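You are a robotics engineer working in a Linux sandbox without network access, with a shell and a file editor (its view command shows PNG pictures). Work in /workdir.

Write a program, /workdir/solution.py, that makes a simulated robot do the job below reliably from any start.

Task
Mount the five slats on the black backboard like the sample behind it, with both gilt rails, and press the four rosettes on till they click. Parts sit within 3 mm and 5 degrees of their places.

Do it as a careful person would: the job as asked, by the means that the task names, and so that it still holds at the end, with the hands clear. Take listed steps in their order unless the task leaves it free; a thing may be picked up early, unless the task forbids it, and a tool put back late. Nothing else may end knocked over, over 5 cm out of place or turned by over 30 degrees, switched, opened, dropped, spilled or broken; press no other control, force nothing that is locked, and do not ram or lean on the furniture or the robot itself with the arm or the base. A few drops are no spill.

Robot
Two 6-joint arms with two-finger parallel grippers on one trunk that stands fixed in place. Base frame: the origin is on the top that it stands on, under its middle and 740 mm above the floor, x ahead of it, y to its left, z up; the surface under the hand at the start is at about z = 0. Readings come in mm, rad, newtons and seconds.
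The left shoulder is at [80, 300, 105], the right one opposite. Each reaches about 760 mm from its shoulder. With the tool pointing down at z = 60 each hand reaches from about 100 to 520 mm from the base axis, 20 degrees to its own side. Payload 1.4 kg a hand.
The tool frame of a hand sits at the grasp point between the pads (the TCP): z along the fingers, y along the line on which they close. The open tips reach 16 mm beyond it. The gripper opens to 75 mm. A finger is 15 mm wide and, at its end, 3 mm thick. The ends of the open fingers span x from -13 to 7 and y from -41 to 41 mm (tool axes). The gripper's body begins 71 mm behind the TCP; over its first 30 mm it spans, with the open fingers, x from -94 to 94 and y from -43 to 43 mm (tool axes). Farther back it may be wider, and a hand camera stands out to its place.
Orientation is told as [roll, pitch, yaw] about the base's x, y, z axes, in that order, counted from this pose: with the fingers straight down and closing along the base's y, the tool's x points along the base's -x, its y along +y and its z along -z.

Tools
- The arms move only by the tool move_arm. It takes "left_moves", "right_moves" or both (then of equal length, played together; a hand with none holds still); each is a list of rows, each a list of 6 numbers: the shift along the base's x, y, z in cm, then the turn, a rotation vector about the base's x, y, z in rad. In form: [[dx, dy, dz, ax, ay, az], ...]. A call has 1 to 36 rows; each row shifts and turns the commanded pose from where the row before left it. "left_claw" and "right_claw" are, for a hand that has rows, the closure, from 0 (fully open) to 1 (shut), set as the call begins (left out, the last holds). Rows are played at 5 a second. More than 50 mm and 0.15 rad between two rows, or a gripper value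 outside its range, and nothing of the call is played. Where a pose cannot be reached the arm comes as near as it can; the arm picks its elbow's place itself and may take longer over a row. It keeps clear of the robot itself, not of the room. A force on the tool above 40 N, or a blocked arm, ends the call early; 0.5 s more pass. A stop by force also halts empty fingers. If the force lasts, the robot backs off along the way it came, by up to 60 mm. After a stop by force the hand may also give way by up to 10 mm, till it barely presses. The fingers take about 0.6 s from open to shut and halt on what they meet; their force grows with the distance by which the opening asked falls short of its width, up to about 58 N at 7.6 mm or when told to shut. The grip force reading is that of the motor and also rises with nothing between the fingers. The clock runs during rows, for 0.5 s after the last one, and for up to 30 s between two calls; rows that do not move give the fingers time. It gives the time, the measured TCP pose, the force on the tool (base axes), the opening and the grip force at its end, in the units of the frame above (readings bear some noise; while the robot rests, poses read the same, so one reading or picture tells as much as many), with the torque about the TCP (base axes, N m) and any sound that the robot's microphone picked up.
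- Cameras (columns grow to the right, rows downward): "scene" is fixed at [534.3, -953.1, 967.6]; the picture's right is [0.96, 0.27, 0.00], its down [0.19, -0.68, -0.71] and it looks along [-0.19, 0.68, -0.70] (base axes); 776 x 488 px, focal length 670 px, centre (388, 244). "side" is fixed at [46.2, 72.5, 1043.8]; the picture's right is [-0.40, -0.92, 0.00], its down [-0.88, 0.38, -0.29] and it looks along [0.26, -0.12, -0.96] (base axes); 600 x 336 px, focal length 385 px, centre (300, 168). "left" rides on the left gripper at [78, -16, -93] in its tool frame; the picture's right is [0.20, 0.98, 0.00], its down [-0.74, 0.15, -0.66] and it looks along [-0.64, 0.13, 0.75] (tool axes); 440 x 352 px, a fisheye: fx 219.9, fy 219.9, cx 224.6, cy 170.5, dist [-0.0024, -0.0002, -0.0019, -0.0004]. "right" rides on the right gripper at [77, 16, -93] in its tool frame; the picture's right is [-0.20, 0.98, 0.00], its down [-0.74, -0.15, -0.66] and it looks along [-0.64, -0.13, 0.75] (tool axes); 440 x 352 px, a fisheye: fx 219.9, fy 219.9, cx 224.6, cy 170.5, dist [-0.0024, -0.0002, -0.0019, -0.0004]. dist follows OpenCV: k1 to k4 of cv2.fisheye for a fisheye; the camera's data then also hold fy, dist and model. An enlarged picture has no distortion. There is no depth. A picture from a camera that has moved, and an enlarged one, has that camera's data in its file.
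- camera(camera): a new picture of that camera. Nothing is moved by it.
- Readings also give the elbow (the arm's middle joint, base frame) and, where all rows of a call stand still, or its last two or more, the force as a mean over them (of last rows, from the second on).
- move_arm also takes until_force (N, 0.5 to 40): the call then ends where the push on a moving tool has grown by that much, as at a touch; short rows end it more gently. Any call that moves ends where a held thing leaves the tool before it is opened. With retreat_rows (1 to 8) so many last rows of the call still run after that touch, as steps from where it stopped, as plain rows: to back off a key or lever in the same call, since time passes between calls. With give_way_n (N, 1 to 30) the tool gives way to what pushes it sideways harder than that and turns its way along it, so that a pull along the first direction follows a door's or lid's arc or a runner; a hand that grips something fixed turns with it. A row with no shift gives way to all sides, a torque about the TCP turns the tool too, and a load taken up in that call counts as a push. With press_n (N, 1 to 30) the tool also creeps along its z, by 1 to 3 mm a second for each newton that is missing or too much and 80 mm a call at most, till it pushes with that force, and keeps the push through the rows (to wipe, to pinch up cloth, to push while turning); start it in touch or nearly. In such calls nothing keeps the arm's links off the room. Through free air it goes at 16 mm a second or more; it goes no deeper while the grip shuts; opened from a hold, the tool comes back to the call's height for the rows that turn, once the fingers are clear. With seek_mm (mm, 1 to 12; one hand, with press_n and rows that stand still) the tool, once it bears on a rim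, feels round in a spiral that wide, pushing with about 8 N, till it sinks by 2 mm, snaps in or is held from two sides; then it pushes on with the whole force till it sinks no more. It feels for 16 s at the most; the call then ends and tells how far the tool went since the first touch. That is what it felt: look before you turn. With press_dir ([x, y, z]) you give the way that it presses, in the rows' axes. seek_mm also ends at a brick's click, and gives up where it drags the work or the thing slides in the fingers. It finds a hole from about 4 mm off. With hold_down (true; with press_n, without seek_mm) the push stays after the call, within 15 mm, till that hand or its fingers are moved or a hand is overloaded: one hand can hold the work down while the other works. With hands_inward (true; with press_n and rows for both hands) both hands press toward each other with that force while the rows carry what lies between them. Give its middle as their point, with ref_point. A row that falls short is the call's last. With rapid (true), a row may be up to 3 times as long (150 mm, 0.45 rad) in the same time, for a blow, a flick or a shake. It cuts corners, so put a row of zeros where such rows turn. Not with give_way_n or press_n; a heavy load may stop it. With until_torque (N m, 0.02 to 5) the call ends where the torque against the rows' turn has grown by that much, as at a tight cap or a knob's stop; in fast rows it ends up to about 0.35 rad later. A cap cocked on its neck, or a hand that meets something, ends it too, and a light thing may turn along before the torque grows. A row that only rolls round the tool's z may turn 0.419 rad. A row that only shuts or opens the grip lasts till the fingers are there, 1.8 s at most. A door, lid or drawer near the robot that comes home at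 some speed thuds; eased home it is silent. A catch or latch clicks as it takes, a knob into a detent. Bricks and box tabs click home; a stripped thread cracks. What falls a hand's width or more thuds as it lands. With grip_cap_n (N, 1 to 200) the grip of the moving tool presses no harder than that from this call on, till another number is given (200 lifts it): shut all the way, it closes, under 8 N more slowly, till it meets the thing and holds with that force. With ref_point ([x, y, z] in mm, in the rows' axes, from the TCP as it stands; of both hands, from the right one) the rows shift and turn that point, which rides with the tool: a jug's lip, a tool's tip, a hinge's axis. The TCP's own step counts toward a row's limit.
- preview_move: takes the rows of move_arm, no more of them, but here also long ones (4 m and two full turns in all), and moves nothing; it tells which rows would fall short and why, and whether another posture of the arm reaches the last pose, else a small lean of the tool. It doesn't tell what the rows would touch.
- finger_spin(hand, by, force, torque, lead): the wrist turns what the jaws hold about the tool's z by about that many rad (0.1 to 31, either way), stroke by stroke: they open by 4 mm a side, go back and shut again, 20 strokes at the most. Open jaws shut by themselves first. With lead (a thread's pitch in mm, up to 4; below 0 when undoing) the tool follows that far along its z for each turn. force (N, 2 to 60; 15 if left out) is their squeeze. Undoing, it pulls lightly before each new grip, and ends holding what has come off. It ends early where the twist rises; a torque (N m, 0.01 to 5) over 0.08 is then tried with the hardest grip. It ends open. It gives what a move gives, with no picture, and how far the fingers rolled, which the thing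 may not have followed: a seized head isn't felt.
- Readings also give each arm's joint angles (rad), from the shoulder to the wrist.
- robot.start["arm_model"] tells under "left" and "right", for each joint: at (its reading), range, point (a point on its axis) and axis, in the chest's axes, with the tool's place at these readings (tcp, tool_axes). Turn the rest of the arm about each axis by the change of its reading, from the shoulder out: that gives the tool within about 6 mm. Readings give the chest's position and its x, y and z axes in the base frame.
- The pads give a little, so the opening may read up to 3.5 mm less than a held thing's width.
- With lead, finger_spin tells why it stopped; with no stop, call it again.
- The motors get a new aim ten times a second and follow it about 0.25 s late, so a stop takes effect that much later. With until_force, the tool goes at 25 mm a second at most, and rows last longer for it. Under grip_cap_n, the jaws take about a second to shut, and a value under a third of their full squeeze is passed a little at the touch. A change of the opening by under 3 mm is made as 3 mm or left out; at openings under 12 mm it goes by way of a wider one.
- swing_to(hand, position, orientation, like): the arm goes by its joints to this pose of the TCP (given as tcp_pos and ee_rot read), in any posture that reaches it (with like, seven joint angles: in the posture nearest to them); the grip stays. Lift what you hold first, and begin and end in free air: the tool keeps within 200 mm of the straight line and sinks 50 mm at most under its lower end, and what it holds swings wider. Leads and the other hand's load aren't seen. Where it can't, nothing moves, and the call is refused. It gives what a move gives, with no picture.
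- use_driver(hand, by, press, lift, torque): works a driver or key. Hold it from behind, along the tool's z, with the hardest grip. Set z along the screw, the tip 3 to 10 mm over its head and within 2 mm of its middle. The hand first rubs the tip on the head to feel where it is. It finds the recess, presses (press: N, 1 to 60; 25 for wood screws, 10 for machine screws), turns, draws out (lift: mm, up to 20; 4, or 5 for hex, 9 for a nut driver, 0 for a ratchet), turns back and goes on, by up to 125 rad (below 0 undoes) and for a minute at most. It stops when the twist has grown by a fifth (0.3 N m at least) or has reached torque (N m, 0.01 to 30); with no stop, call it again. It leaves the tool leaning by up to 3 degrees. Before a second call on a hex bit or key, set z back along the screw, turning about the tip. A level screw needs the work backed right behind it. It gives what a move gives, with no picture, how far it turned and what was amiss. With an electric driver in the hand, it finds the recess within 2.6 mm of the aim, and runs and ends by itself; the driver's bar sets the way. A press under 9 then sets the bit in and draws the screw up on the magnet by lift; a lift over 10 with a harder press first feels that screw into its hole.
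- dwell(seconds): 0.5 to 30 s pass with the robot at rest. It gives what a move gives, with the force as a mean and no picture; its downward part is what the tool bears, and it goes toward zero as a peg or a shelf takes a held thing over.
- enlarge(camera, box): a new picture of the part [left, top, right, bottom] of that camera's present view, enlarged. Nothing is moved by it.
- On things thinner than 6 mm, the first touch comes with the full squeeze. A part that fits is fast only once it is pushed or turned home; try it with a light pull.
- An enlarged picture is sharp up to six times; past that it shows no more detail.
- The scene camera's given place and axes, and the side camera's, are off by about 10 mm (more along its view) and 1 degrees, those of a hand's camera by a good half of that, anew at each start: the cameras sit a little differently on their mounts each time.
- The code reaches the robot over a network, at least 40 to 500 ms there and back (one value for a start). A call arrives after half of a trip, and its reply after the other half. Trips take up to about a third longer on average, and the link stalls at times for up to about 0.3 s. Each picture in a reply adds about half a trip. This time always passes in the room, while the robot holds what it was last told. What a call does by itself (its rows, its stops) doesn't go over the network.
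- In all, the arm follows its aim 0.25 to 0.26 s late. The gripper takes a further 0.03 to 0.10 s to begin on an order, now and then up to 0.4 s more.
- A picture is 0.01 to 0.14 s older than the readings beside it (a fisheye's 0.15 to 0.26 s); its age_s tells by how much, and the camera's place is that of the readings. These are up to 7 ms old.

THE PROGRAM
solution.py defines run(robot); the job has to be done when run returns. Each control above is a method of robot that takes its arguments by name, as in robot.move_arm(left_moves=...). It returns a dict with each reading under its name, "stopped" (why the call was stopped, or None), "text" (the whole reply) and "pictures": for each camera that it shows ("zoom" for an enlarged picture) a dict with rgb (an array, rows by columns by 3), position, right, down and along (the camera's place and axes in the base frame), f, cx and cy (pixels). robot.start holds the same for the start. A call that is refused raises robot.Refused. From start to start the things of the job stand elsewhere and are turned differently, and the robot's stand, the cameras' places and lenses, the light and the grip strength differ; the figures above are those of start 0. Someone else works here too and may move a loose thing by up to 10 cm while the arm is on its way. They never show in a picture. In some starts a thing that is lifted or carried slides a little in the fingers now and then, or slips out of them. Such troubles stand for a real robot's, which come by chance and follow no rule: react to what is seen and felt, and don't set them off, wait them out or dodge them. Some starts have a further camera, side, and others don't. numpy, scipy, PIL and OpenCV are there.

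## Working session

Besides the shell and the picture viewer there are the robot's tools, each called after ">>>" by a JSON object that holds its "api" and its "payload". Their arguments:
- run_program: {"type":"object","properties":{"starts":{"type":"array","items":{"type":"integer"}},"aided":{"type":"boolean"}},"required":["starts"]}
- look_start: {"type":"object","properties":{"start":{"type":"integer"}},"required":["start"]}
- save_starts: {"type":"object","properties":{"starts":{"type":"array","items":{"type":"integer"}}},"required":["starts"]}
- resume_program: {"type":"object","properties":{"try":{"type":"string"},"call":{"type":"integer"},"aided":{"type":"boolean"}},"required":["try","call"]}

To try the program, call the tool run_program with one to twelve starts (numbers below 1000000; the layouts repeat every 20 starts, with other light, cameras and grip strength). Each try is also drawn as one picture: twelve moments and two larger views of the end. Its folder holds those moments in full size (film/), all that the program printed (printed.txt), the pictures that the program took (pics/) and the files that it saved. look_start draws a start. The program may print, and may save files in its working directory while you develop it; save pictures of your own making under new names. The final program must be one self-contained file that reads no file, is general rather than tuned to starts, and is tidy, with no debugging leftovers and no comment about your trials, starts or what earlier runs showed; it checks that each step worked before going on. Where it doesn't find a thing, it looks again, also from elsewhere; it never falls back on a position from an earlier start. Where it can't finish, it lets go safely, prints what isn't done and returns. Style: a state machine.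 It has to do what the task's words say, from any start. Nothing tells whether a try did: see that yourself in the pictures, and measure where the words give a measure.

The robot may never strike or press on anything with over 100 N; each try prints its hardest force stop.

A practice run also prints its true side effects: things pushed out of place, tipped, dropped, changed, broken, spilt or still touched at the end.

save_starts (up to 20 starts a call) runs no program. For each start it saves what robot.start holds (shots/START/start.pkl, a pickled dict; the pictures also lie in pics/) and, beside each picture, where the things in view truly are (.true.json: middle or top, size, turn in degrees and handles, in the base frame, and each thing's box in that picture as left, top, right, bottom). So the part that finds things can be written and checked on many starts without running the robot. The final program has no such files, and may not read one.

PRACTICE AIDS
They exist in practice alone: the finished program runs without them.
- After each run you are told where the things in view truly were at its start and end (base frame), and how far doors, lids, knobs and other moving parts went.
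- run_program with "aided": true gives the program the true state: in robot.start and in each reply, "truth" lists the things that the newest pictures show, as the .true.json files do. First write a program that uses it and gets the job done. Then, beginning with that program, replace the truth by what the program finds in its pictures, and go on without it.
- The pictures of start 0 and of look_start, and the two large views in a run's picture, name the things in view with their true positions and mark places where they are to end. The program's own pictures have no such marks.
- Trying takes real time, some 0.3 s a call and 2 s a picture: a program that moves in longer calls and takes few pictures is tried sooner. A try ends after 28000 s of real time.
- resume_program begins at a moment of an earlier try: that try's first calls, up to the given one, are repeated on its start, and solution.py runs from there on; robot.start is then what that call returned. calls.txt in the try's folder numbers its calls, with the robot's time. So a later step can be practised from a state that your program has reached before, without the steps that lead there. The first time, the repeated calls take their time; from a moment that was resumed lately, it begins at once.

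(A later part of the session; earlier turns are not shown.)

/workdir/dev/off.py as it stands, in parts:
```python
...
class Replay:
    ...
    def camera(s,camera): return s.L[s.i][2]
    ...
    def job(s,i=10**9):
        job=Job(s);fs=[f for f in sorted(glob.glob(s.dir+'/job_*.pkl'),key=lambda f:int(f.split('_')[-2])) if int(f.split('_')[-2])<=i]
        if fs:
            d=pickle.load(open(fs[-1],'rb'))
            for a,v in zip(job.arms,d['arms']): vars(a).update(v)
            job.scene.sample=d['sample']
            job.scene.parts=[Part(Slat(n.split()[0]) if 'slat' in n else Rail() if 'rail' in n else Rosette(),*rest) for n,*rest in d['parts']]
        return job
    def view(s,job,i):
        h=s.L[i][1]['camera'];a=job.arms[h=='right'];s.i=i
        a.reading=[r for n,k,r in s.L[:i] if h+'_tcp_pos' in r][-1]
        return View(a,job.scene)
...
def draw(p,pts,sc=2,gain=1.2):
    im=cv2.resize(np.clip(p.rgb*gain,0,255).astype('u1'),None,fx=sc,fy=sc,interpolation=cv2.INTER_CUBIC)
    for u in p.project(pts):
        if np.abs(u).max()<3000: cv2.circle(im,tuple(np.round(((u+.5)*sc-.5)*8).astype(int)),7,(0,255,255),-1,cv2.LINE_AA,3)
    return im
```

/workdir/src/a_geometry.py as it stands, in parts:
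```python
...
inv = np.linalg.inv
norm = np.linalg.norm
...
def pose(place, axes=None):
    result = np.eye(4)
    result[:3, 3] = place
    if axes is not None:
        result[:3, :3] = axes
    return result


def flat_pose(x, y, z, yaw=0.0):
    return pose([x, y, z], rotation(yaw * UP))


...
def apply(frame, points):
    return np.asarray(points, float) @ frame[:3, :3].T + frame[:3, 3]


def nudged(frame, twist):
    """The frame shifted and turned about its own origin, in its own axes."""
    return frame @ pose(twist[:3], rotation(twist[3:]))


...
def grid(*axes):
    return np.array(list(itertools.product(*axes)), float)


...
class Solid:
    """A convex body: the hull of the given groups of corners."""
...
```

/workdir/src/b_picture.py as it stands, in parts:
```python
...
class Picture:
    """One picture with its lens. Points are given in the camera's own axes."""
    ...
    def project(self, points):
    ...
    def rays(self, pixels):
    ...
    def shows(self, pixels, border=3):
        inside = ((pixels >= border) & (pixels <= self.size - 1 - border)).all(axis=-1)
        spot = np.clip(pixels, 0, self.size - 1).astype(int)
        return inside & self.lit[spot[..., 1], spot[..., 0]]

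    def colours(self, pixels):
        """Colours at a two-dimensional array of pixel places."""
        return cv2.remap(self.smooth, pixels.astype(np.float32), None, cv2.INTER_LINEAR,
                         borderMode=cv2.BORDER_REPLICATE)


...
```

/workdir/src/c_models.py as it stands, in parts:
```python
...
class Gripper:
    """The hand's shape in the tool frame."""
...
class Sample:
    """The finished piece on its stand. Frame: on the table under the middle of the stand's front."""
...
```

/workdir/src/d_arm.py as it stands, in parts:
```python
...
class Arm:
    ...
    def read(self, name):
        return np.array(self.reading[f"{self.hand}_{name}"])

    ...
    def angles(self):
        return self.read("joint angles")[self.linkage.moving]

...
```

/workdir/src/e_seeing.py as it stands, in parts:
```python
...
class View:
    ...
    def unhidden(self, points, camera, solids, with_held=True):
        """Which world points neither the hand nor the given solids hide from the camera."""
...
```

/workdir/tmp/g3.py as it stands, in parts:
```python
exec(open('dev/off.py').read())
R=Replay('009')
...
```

View /workdir/tmp/a.png

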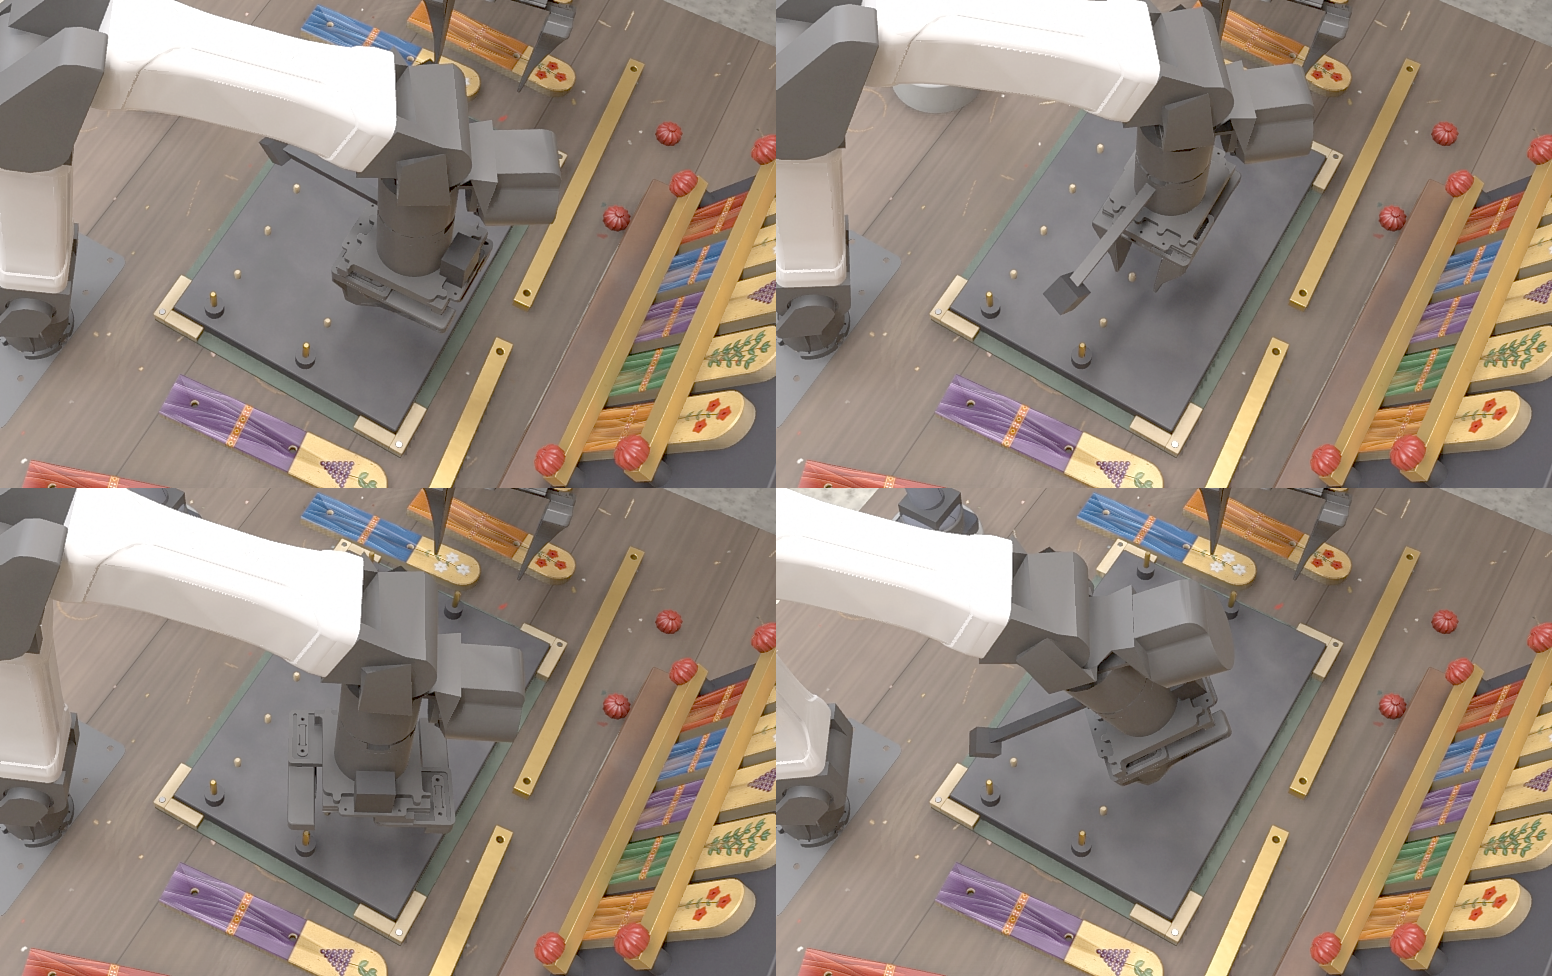

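View /workdir/tmp/b.png

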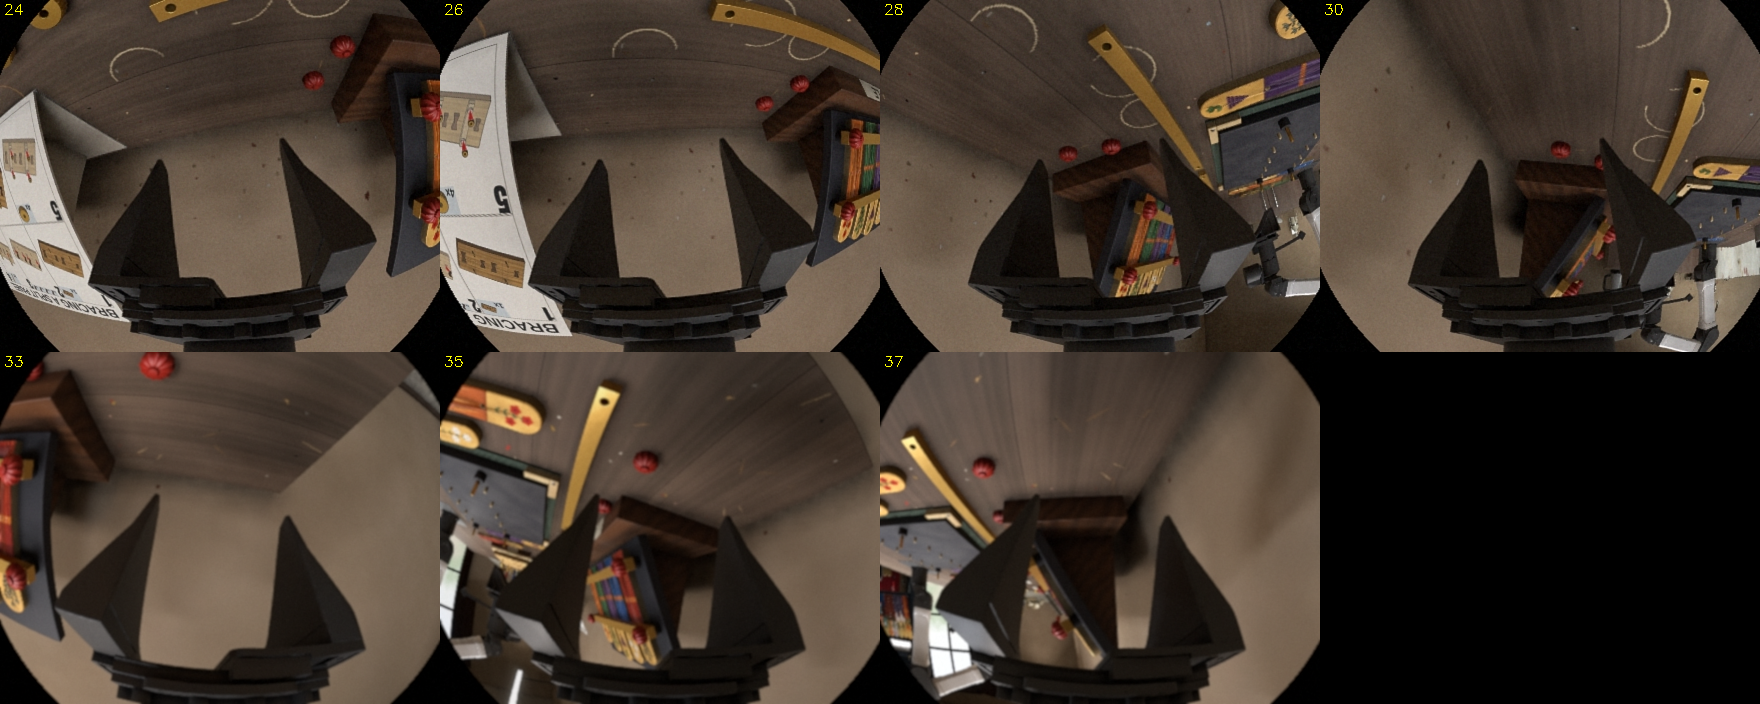

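```bash
cd /workdir; cat > tmp/g4.py <<'E'
exec(open('dev/off.py').read())
R=Replay('009');job=Replay('007').job();
for a in job.arms:a.robot=R
r=job.arms[1]
print(r.linkage.points,r.linkage.axes,r.linkage.rest_tool,r.linkage.limits,r.linkage.rest,sep='\n')
def edges(s):
    c=s.corners;h=s.hull;E={}
    for f,eq in zip(h.simplices,h.equations):
        for p in itertools.combinations(sorted(f),2):E.setdefault(p,[]).append(eq)
    return np.vstack([np.linspace(c[a],c[b],int(norm(c[a]-c[b])/4)+2) for (a,b),e in E.items() if np.abs(e[0]-e[-1]).max()>1e-3])
S=pose([241,0,0])
pts=np.vstack([apply(S,edges(Solid(grid([0,168],[-180,180],[0,30])))),apply(S@Sample.board,edges(Solid(grid([-81.5,148.5],[-165,165],[4,20])))),apply(S,np.linspace([177,-600,0],[177,600,0],200))])
ims=[]
for i in (28,30,35,37):
    v=R.view(job,i);ims.append(draw(v.pictures[0],apply(inv(v.camera),pts),sc=3,gain=2.5)[250:950,300:1150])
cv2.imwrite('tmp/a.png',np.vstack([np.hstack(ims[:2]),np.hstack(ims[2:])])[...,::-1])
E
python tmp/g4.py
```

```text
[[  60.  -300.1   64.1]
 [  80.  -299.9  105. ]
 [ 198.4 -299.1  341. ]
 [ 450.  -297.3  358.6]
 [ 487.2 -297.1  283.4]
 [ 446.6 -297.2  249.4]]
[[ 0.    0.    1.  ]
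 [-0.01  1.    0.  ]
 [-0.01  1.    0.  ]
 [-0.01  1.    0.  ]
 [-1.   -0.01  0.03]
 [-0.03  0.01 -1.  ]]
[[  -1.     -0.     -0.03  398.7 ]
 [  -0.      1.      0.01 -296.4 ]
 [   0.03    0.01   -1.    119.8 ]
 [   0.      0.      0.      1.  ]]
[[-2.58 -1.54  0.03 -1.54  0.03 -2.06]
 [ 3.02  2.06  3.05  1.54  3.11  2.06]]
[0.01 0.46 1.28 1.43 1.56 0.01]
```

View /workdir/tmp/a.png

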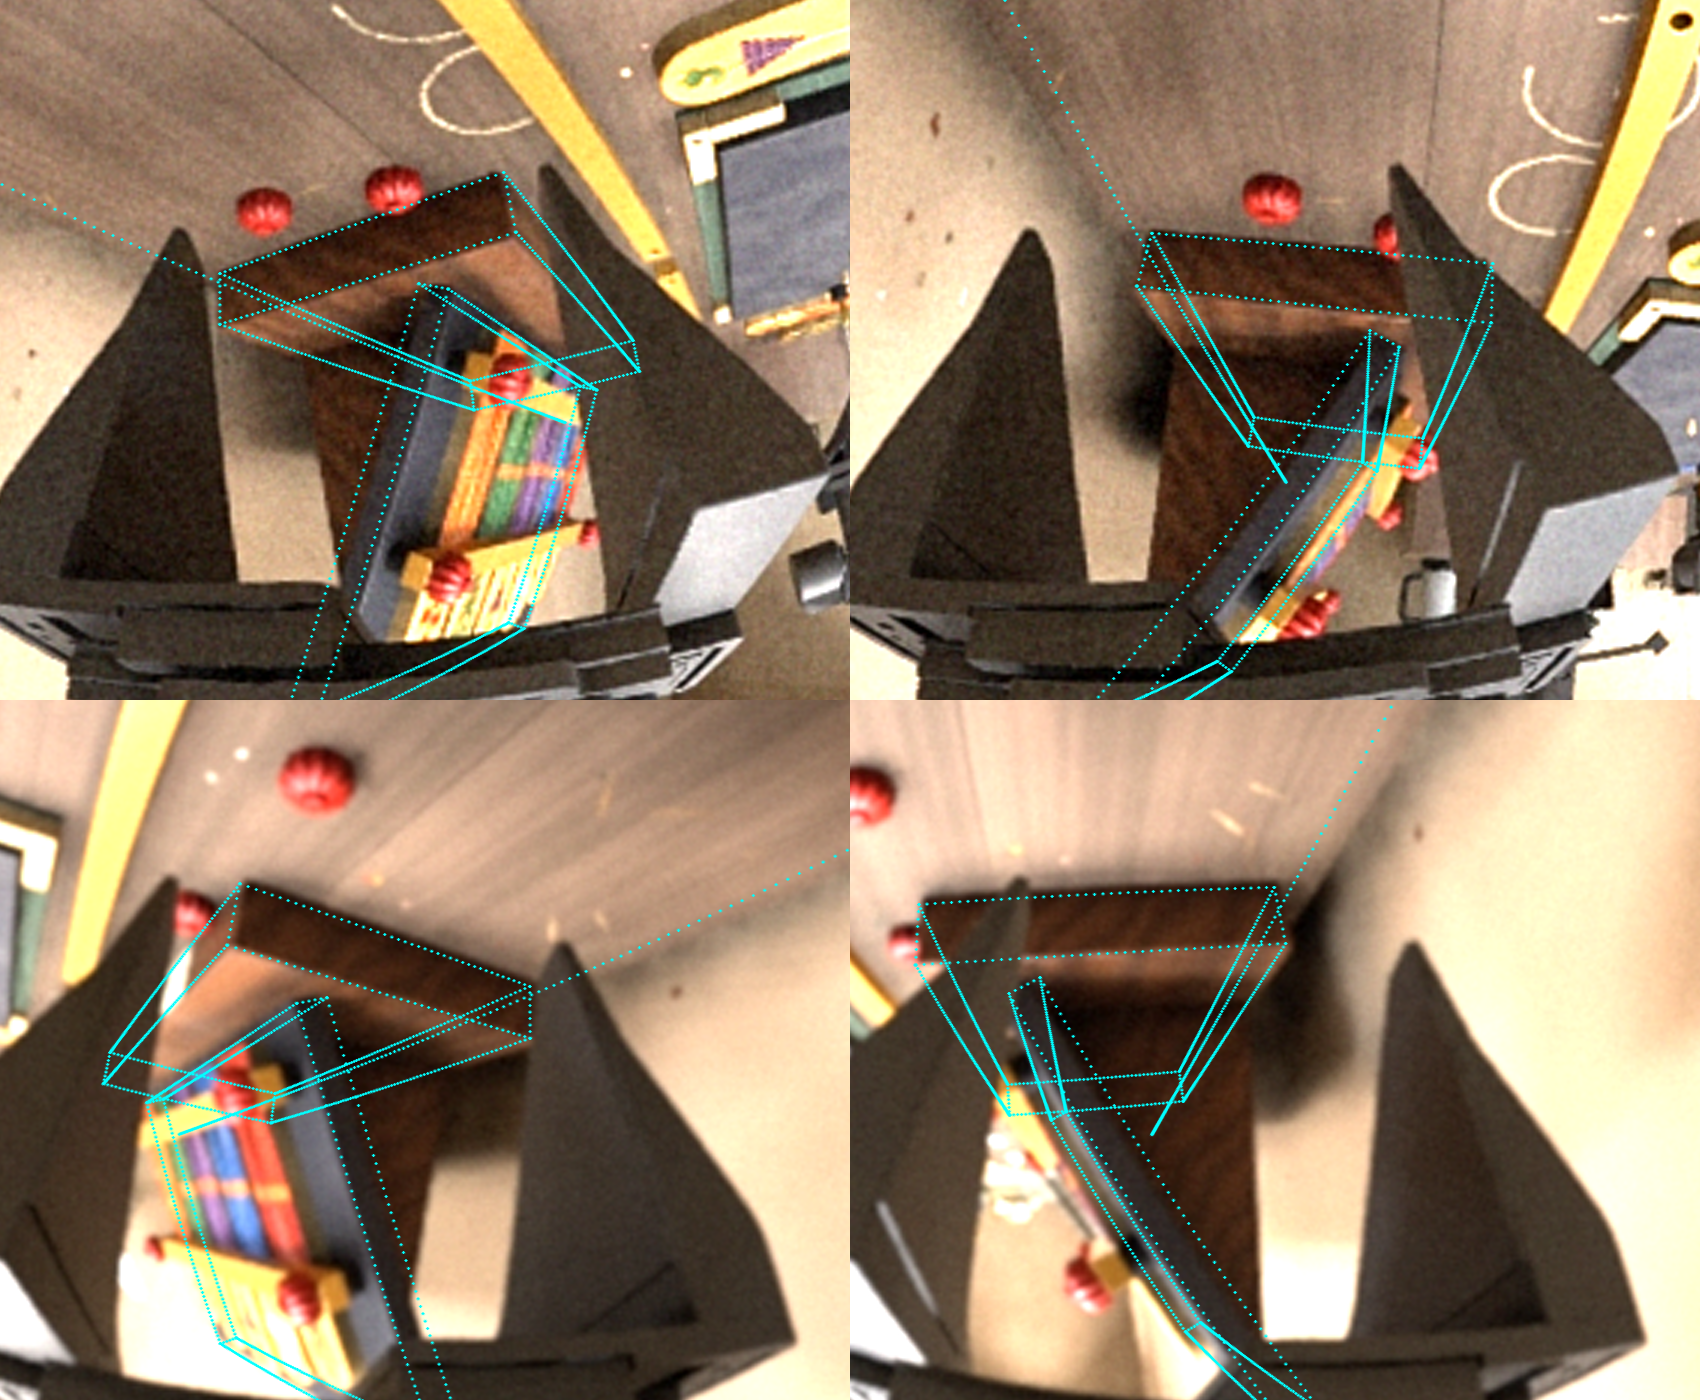

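```bash
cd /workdir; cat > tmp/g5.py <<'E'
exec(open('dev/off.py').read())
R=Replay('009');job=Replay('007').job();
for a in job.arms:a.robot=R
V=[R.view(job,i) for i in (24,26,28,30)]
for X in range(410,560,10):
    pts=grid([X],np.arange(-480,-220,1.5),np.arange(10,200,1.5));G=[];M=[]
    for v in V:
        p=v.pictures[0];u=p.project(apply(inv(v.camera),pts));g=p.colours(u.reshape(-1,127,2)).mean(2)
        m=(p.shows(u,8)&v.unhidden(pts,v.camera,[])).reshape(g.shape)&(g>45)&(g<130)
        m=cv2.erode(m.astype('u1'),np.ones((13,13)))>0
        G.append(np.minimum(cv2.GaussianBlur(g,(0,0),1.2)-cv2.GaussianBlur(g,(0,0),4),0));M.append(m)
    print(X,[round(float(np.corrcoef(G[a][M[a]&M[b]],G[b][M[a]&M[b]])[0,1]),2) if (M[a]&M[b]).sum()>300 else None for a,b in itertools.combinations(range(4),2)])
# support back edge
def ray(v,px,py): return v.camera[:3,3],v.camera[:3,:3]@v.pictures[0].rays([[(px+300+.5)/3-.5,(py+250+.5)/3-.5]])[0]
def tri(rs):
    A=np.array([[d[1],-d[0]] for o,d in rs]);b=np.array([d[1]*o[0]-d[0]*o[1] for o,d in rs]);return np.linalg.lstsq(A,b,rcond=None)[0]
print(tri([ray(V[2],322,470),ray(V[3],1163-850,470)]))
W=[R.view(job,i) for i in (35,37)]
print(tri([ray(W[0],428,1200-700),ray(W[1],1253-850,1200-700)]))
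E
python tmp/g5.py
cat > tmp/g6.py <<'E'
exec(open('dev/off.py').read())
R=Replay('009');job=Replay('007').job();r=job.arms[1]
def edges(s):
    c=s.corners;h=s.hull;E={}
    for f,eq in zip(h.simplices,h.equations):
        for p in itertools.combinations(sorted(f),2):E.setdefault(p,[]).append(eq)
    return np.vstack([np.linspace(c[a],c[b],int(norm(c[a]-c[b])/3)+2) for (a,b),e in E.items() if np.abs(e[0]-e[-1]).max()>1e-3])
ims=[];cam=None
# scene camera pose from pins clicked in first zoom
p=Picture(R.L[9][2]['pictures']['zoom']);cam=inv(nudged(r.base,r.errors[2]))
cam=nudged(r.base,r.errors[2])@p.told_pose
P3=np.array([[-47.5,-148,53],[47.5,-148,53],[-47.5,-108,29],[-47.5,-54,29],[-47.5,0,29],[47.5,-108,29],[231.5,141,8]]);U=np.array([[212,294],[305,344],[237,271],[267,227],[296,185],[327,319],[616,217]])
x=least_squares(lambda x:np.r_[(p.project(apply(inv(nudged(cam,x)),P3))-U).ravel(),x/[10,10,15,.02,.02,.02]],np.zeros(6)).x;cam=nudged(cam,x);print(x)
for i in (9,12,16,20):
    p=Picture(R.L[i][2]['pictures']['zoom']);r.reading=R.L[i-2][2]
    t=r.tool;w=t@pose([-44.5,0,0])@flat_pose(0,0,0,-r.angles[5])
    motor=Solid(grid([-104,36],[-30,30],[-132,-196]))
    pts=np.vstack([apply(t,edges(s)) for s in [Gripper.body,r.lens]]+[apply(w,edges(motor))])
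    p.rgb=(p.rgb/255)**.55*255;ims.append(draw(p,apply(inv(cam),pts),sc=2,gain=1)[:760,400:1250])
cv2.imwrite('tmp/a.png',np.vstack([np.hstack(ims[:2]),np.hstack(ims[2:])])[...,::-1])
E
python tmp/g6.py
```

```text
410 [0.1, 0.07, -0.0, 0.03, -0.06, -0.04]
420 [0.23, 0.23, -0.02, 0.29, -0.03, -0.04]
430 [0.32, 0.28, 0.1, 0.37, -0.06, 0.01]
440 [0.59, 0.33, 0.27, 0.38, 0.22, 0.37]
450 [0.79, 0.58, 0.55, 0.45, 0.44, 0.75]
460 [0.39, 0.25, 0.14, 0.5, 0.41, 0.41]
470 [0.06, 0.05, 0.08, 0.55, 0.07, 0.06]
480 [0.0, 0.01, 0.02, 0.55, 0.04, 0.0]
490 [0.0, 0.05, 0.05, 0.49, 0.01, 0.02]
500 [0.05, 0.11, -0.01, 0.43, 0.08, -0.03]
510 [0.03, 0.04, 0.05, 0.33, 0.04, 0.02]
520 [-0.0, 0.01, -0.01, 0.25, 0.01, -0.0]
530 [-0.02, -0.0, -0.03, 0.16, -0.0, -0.01]
540 [-0.0, 0.04, 0.01, 0.1, -0.01, 0.01]
550 [0.02, 0.03, -0.01, 0.09, -0.01, 0.0]
[ 397.38 -107.15]
[388.85 123.49]
[ 2.53  0.11 22.56  0.   -0.    0.01]
```

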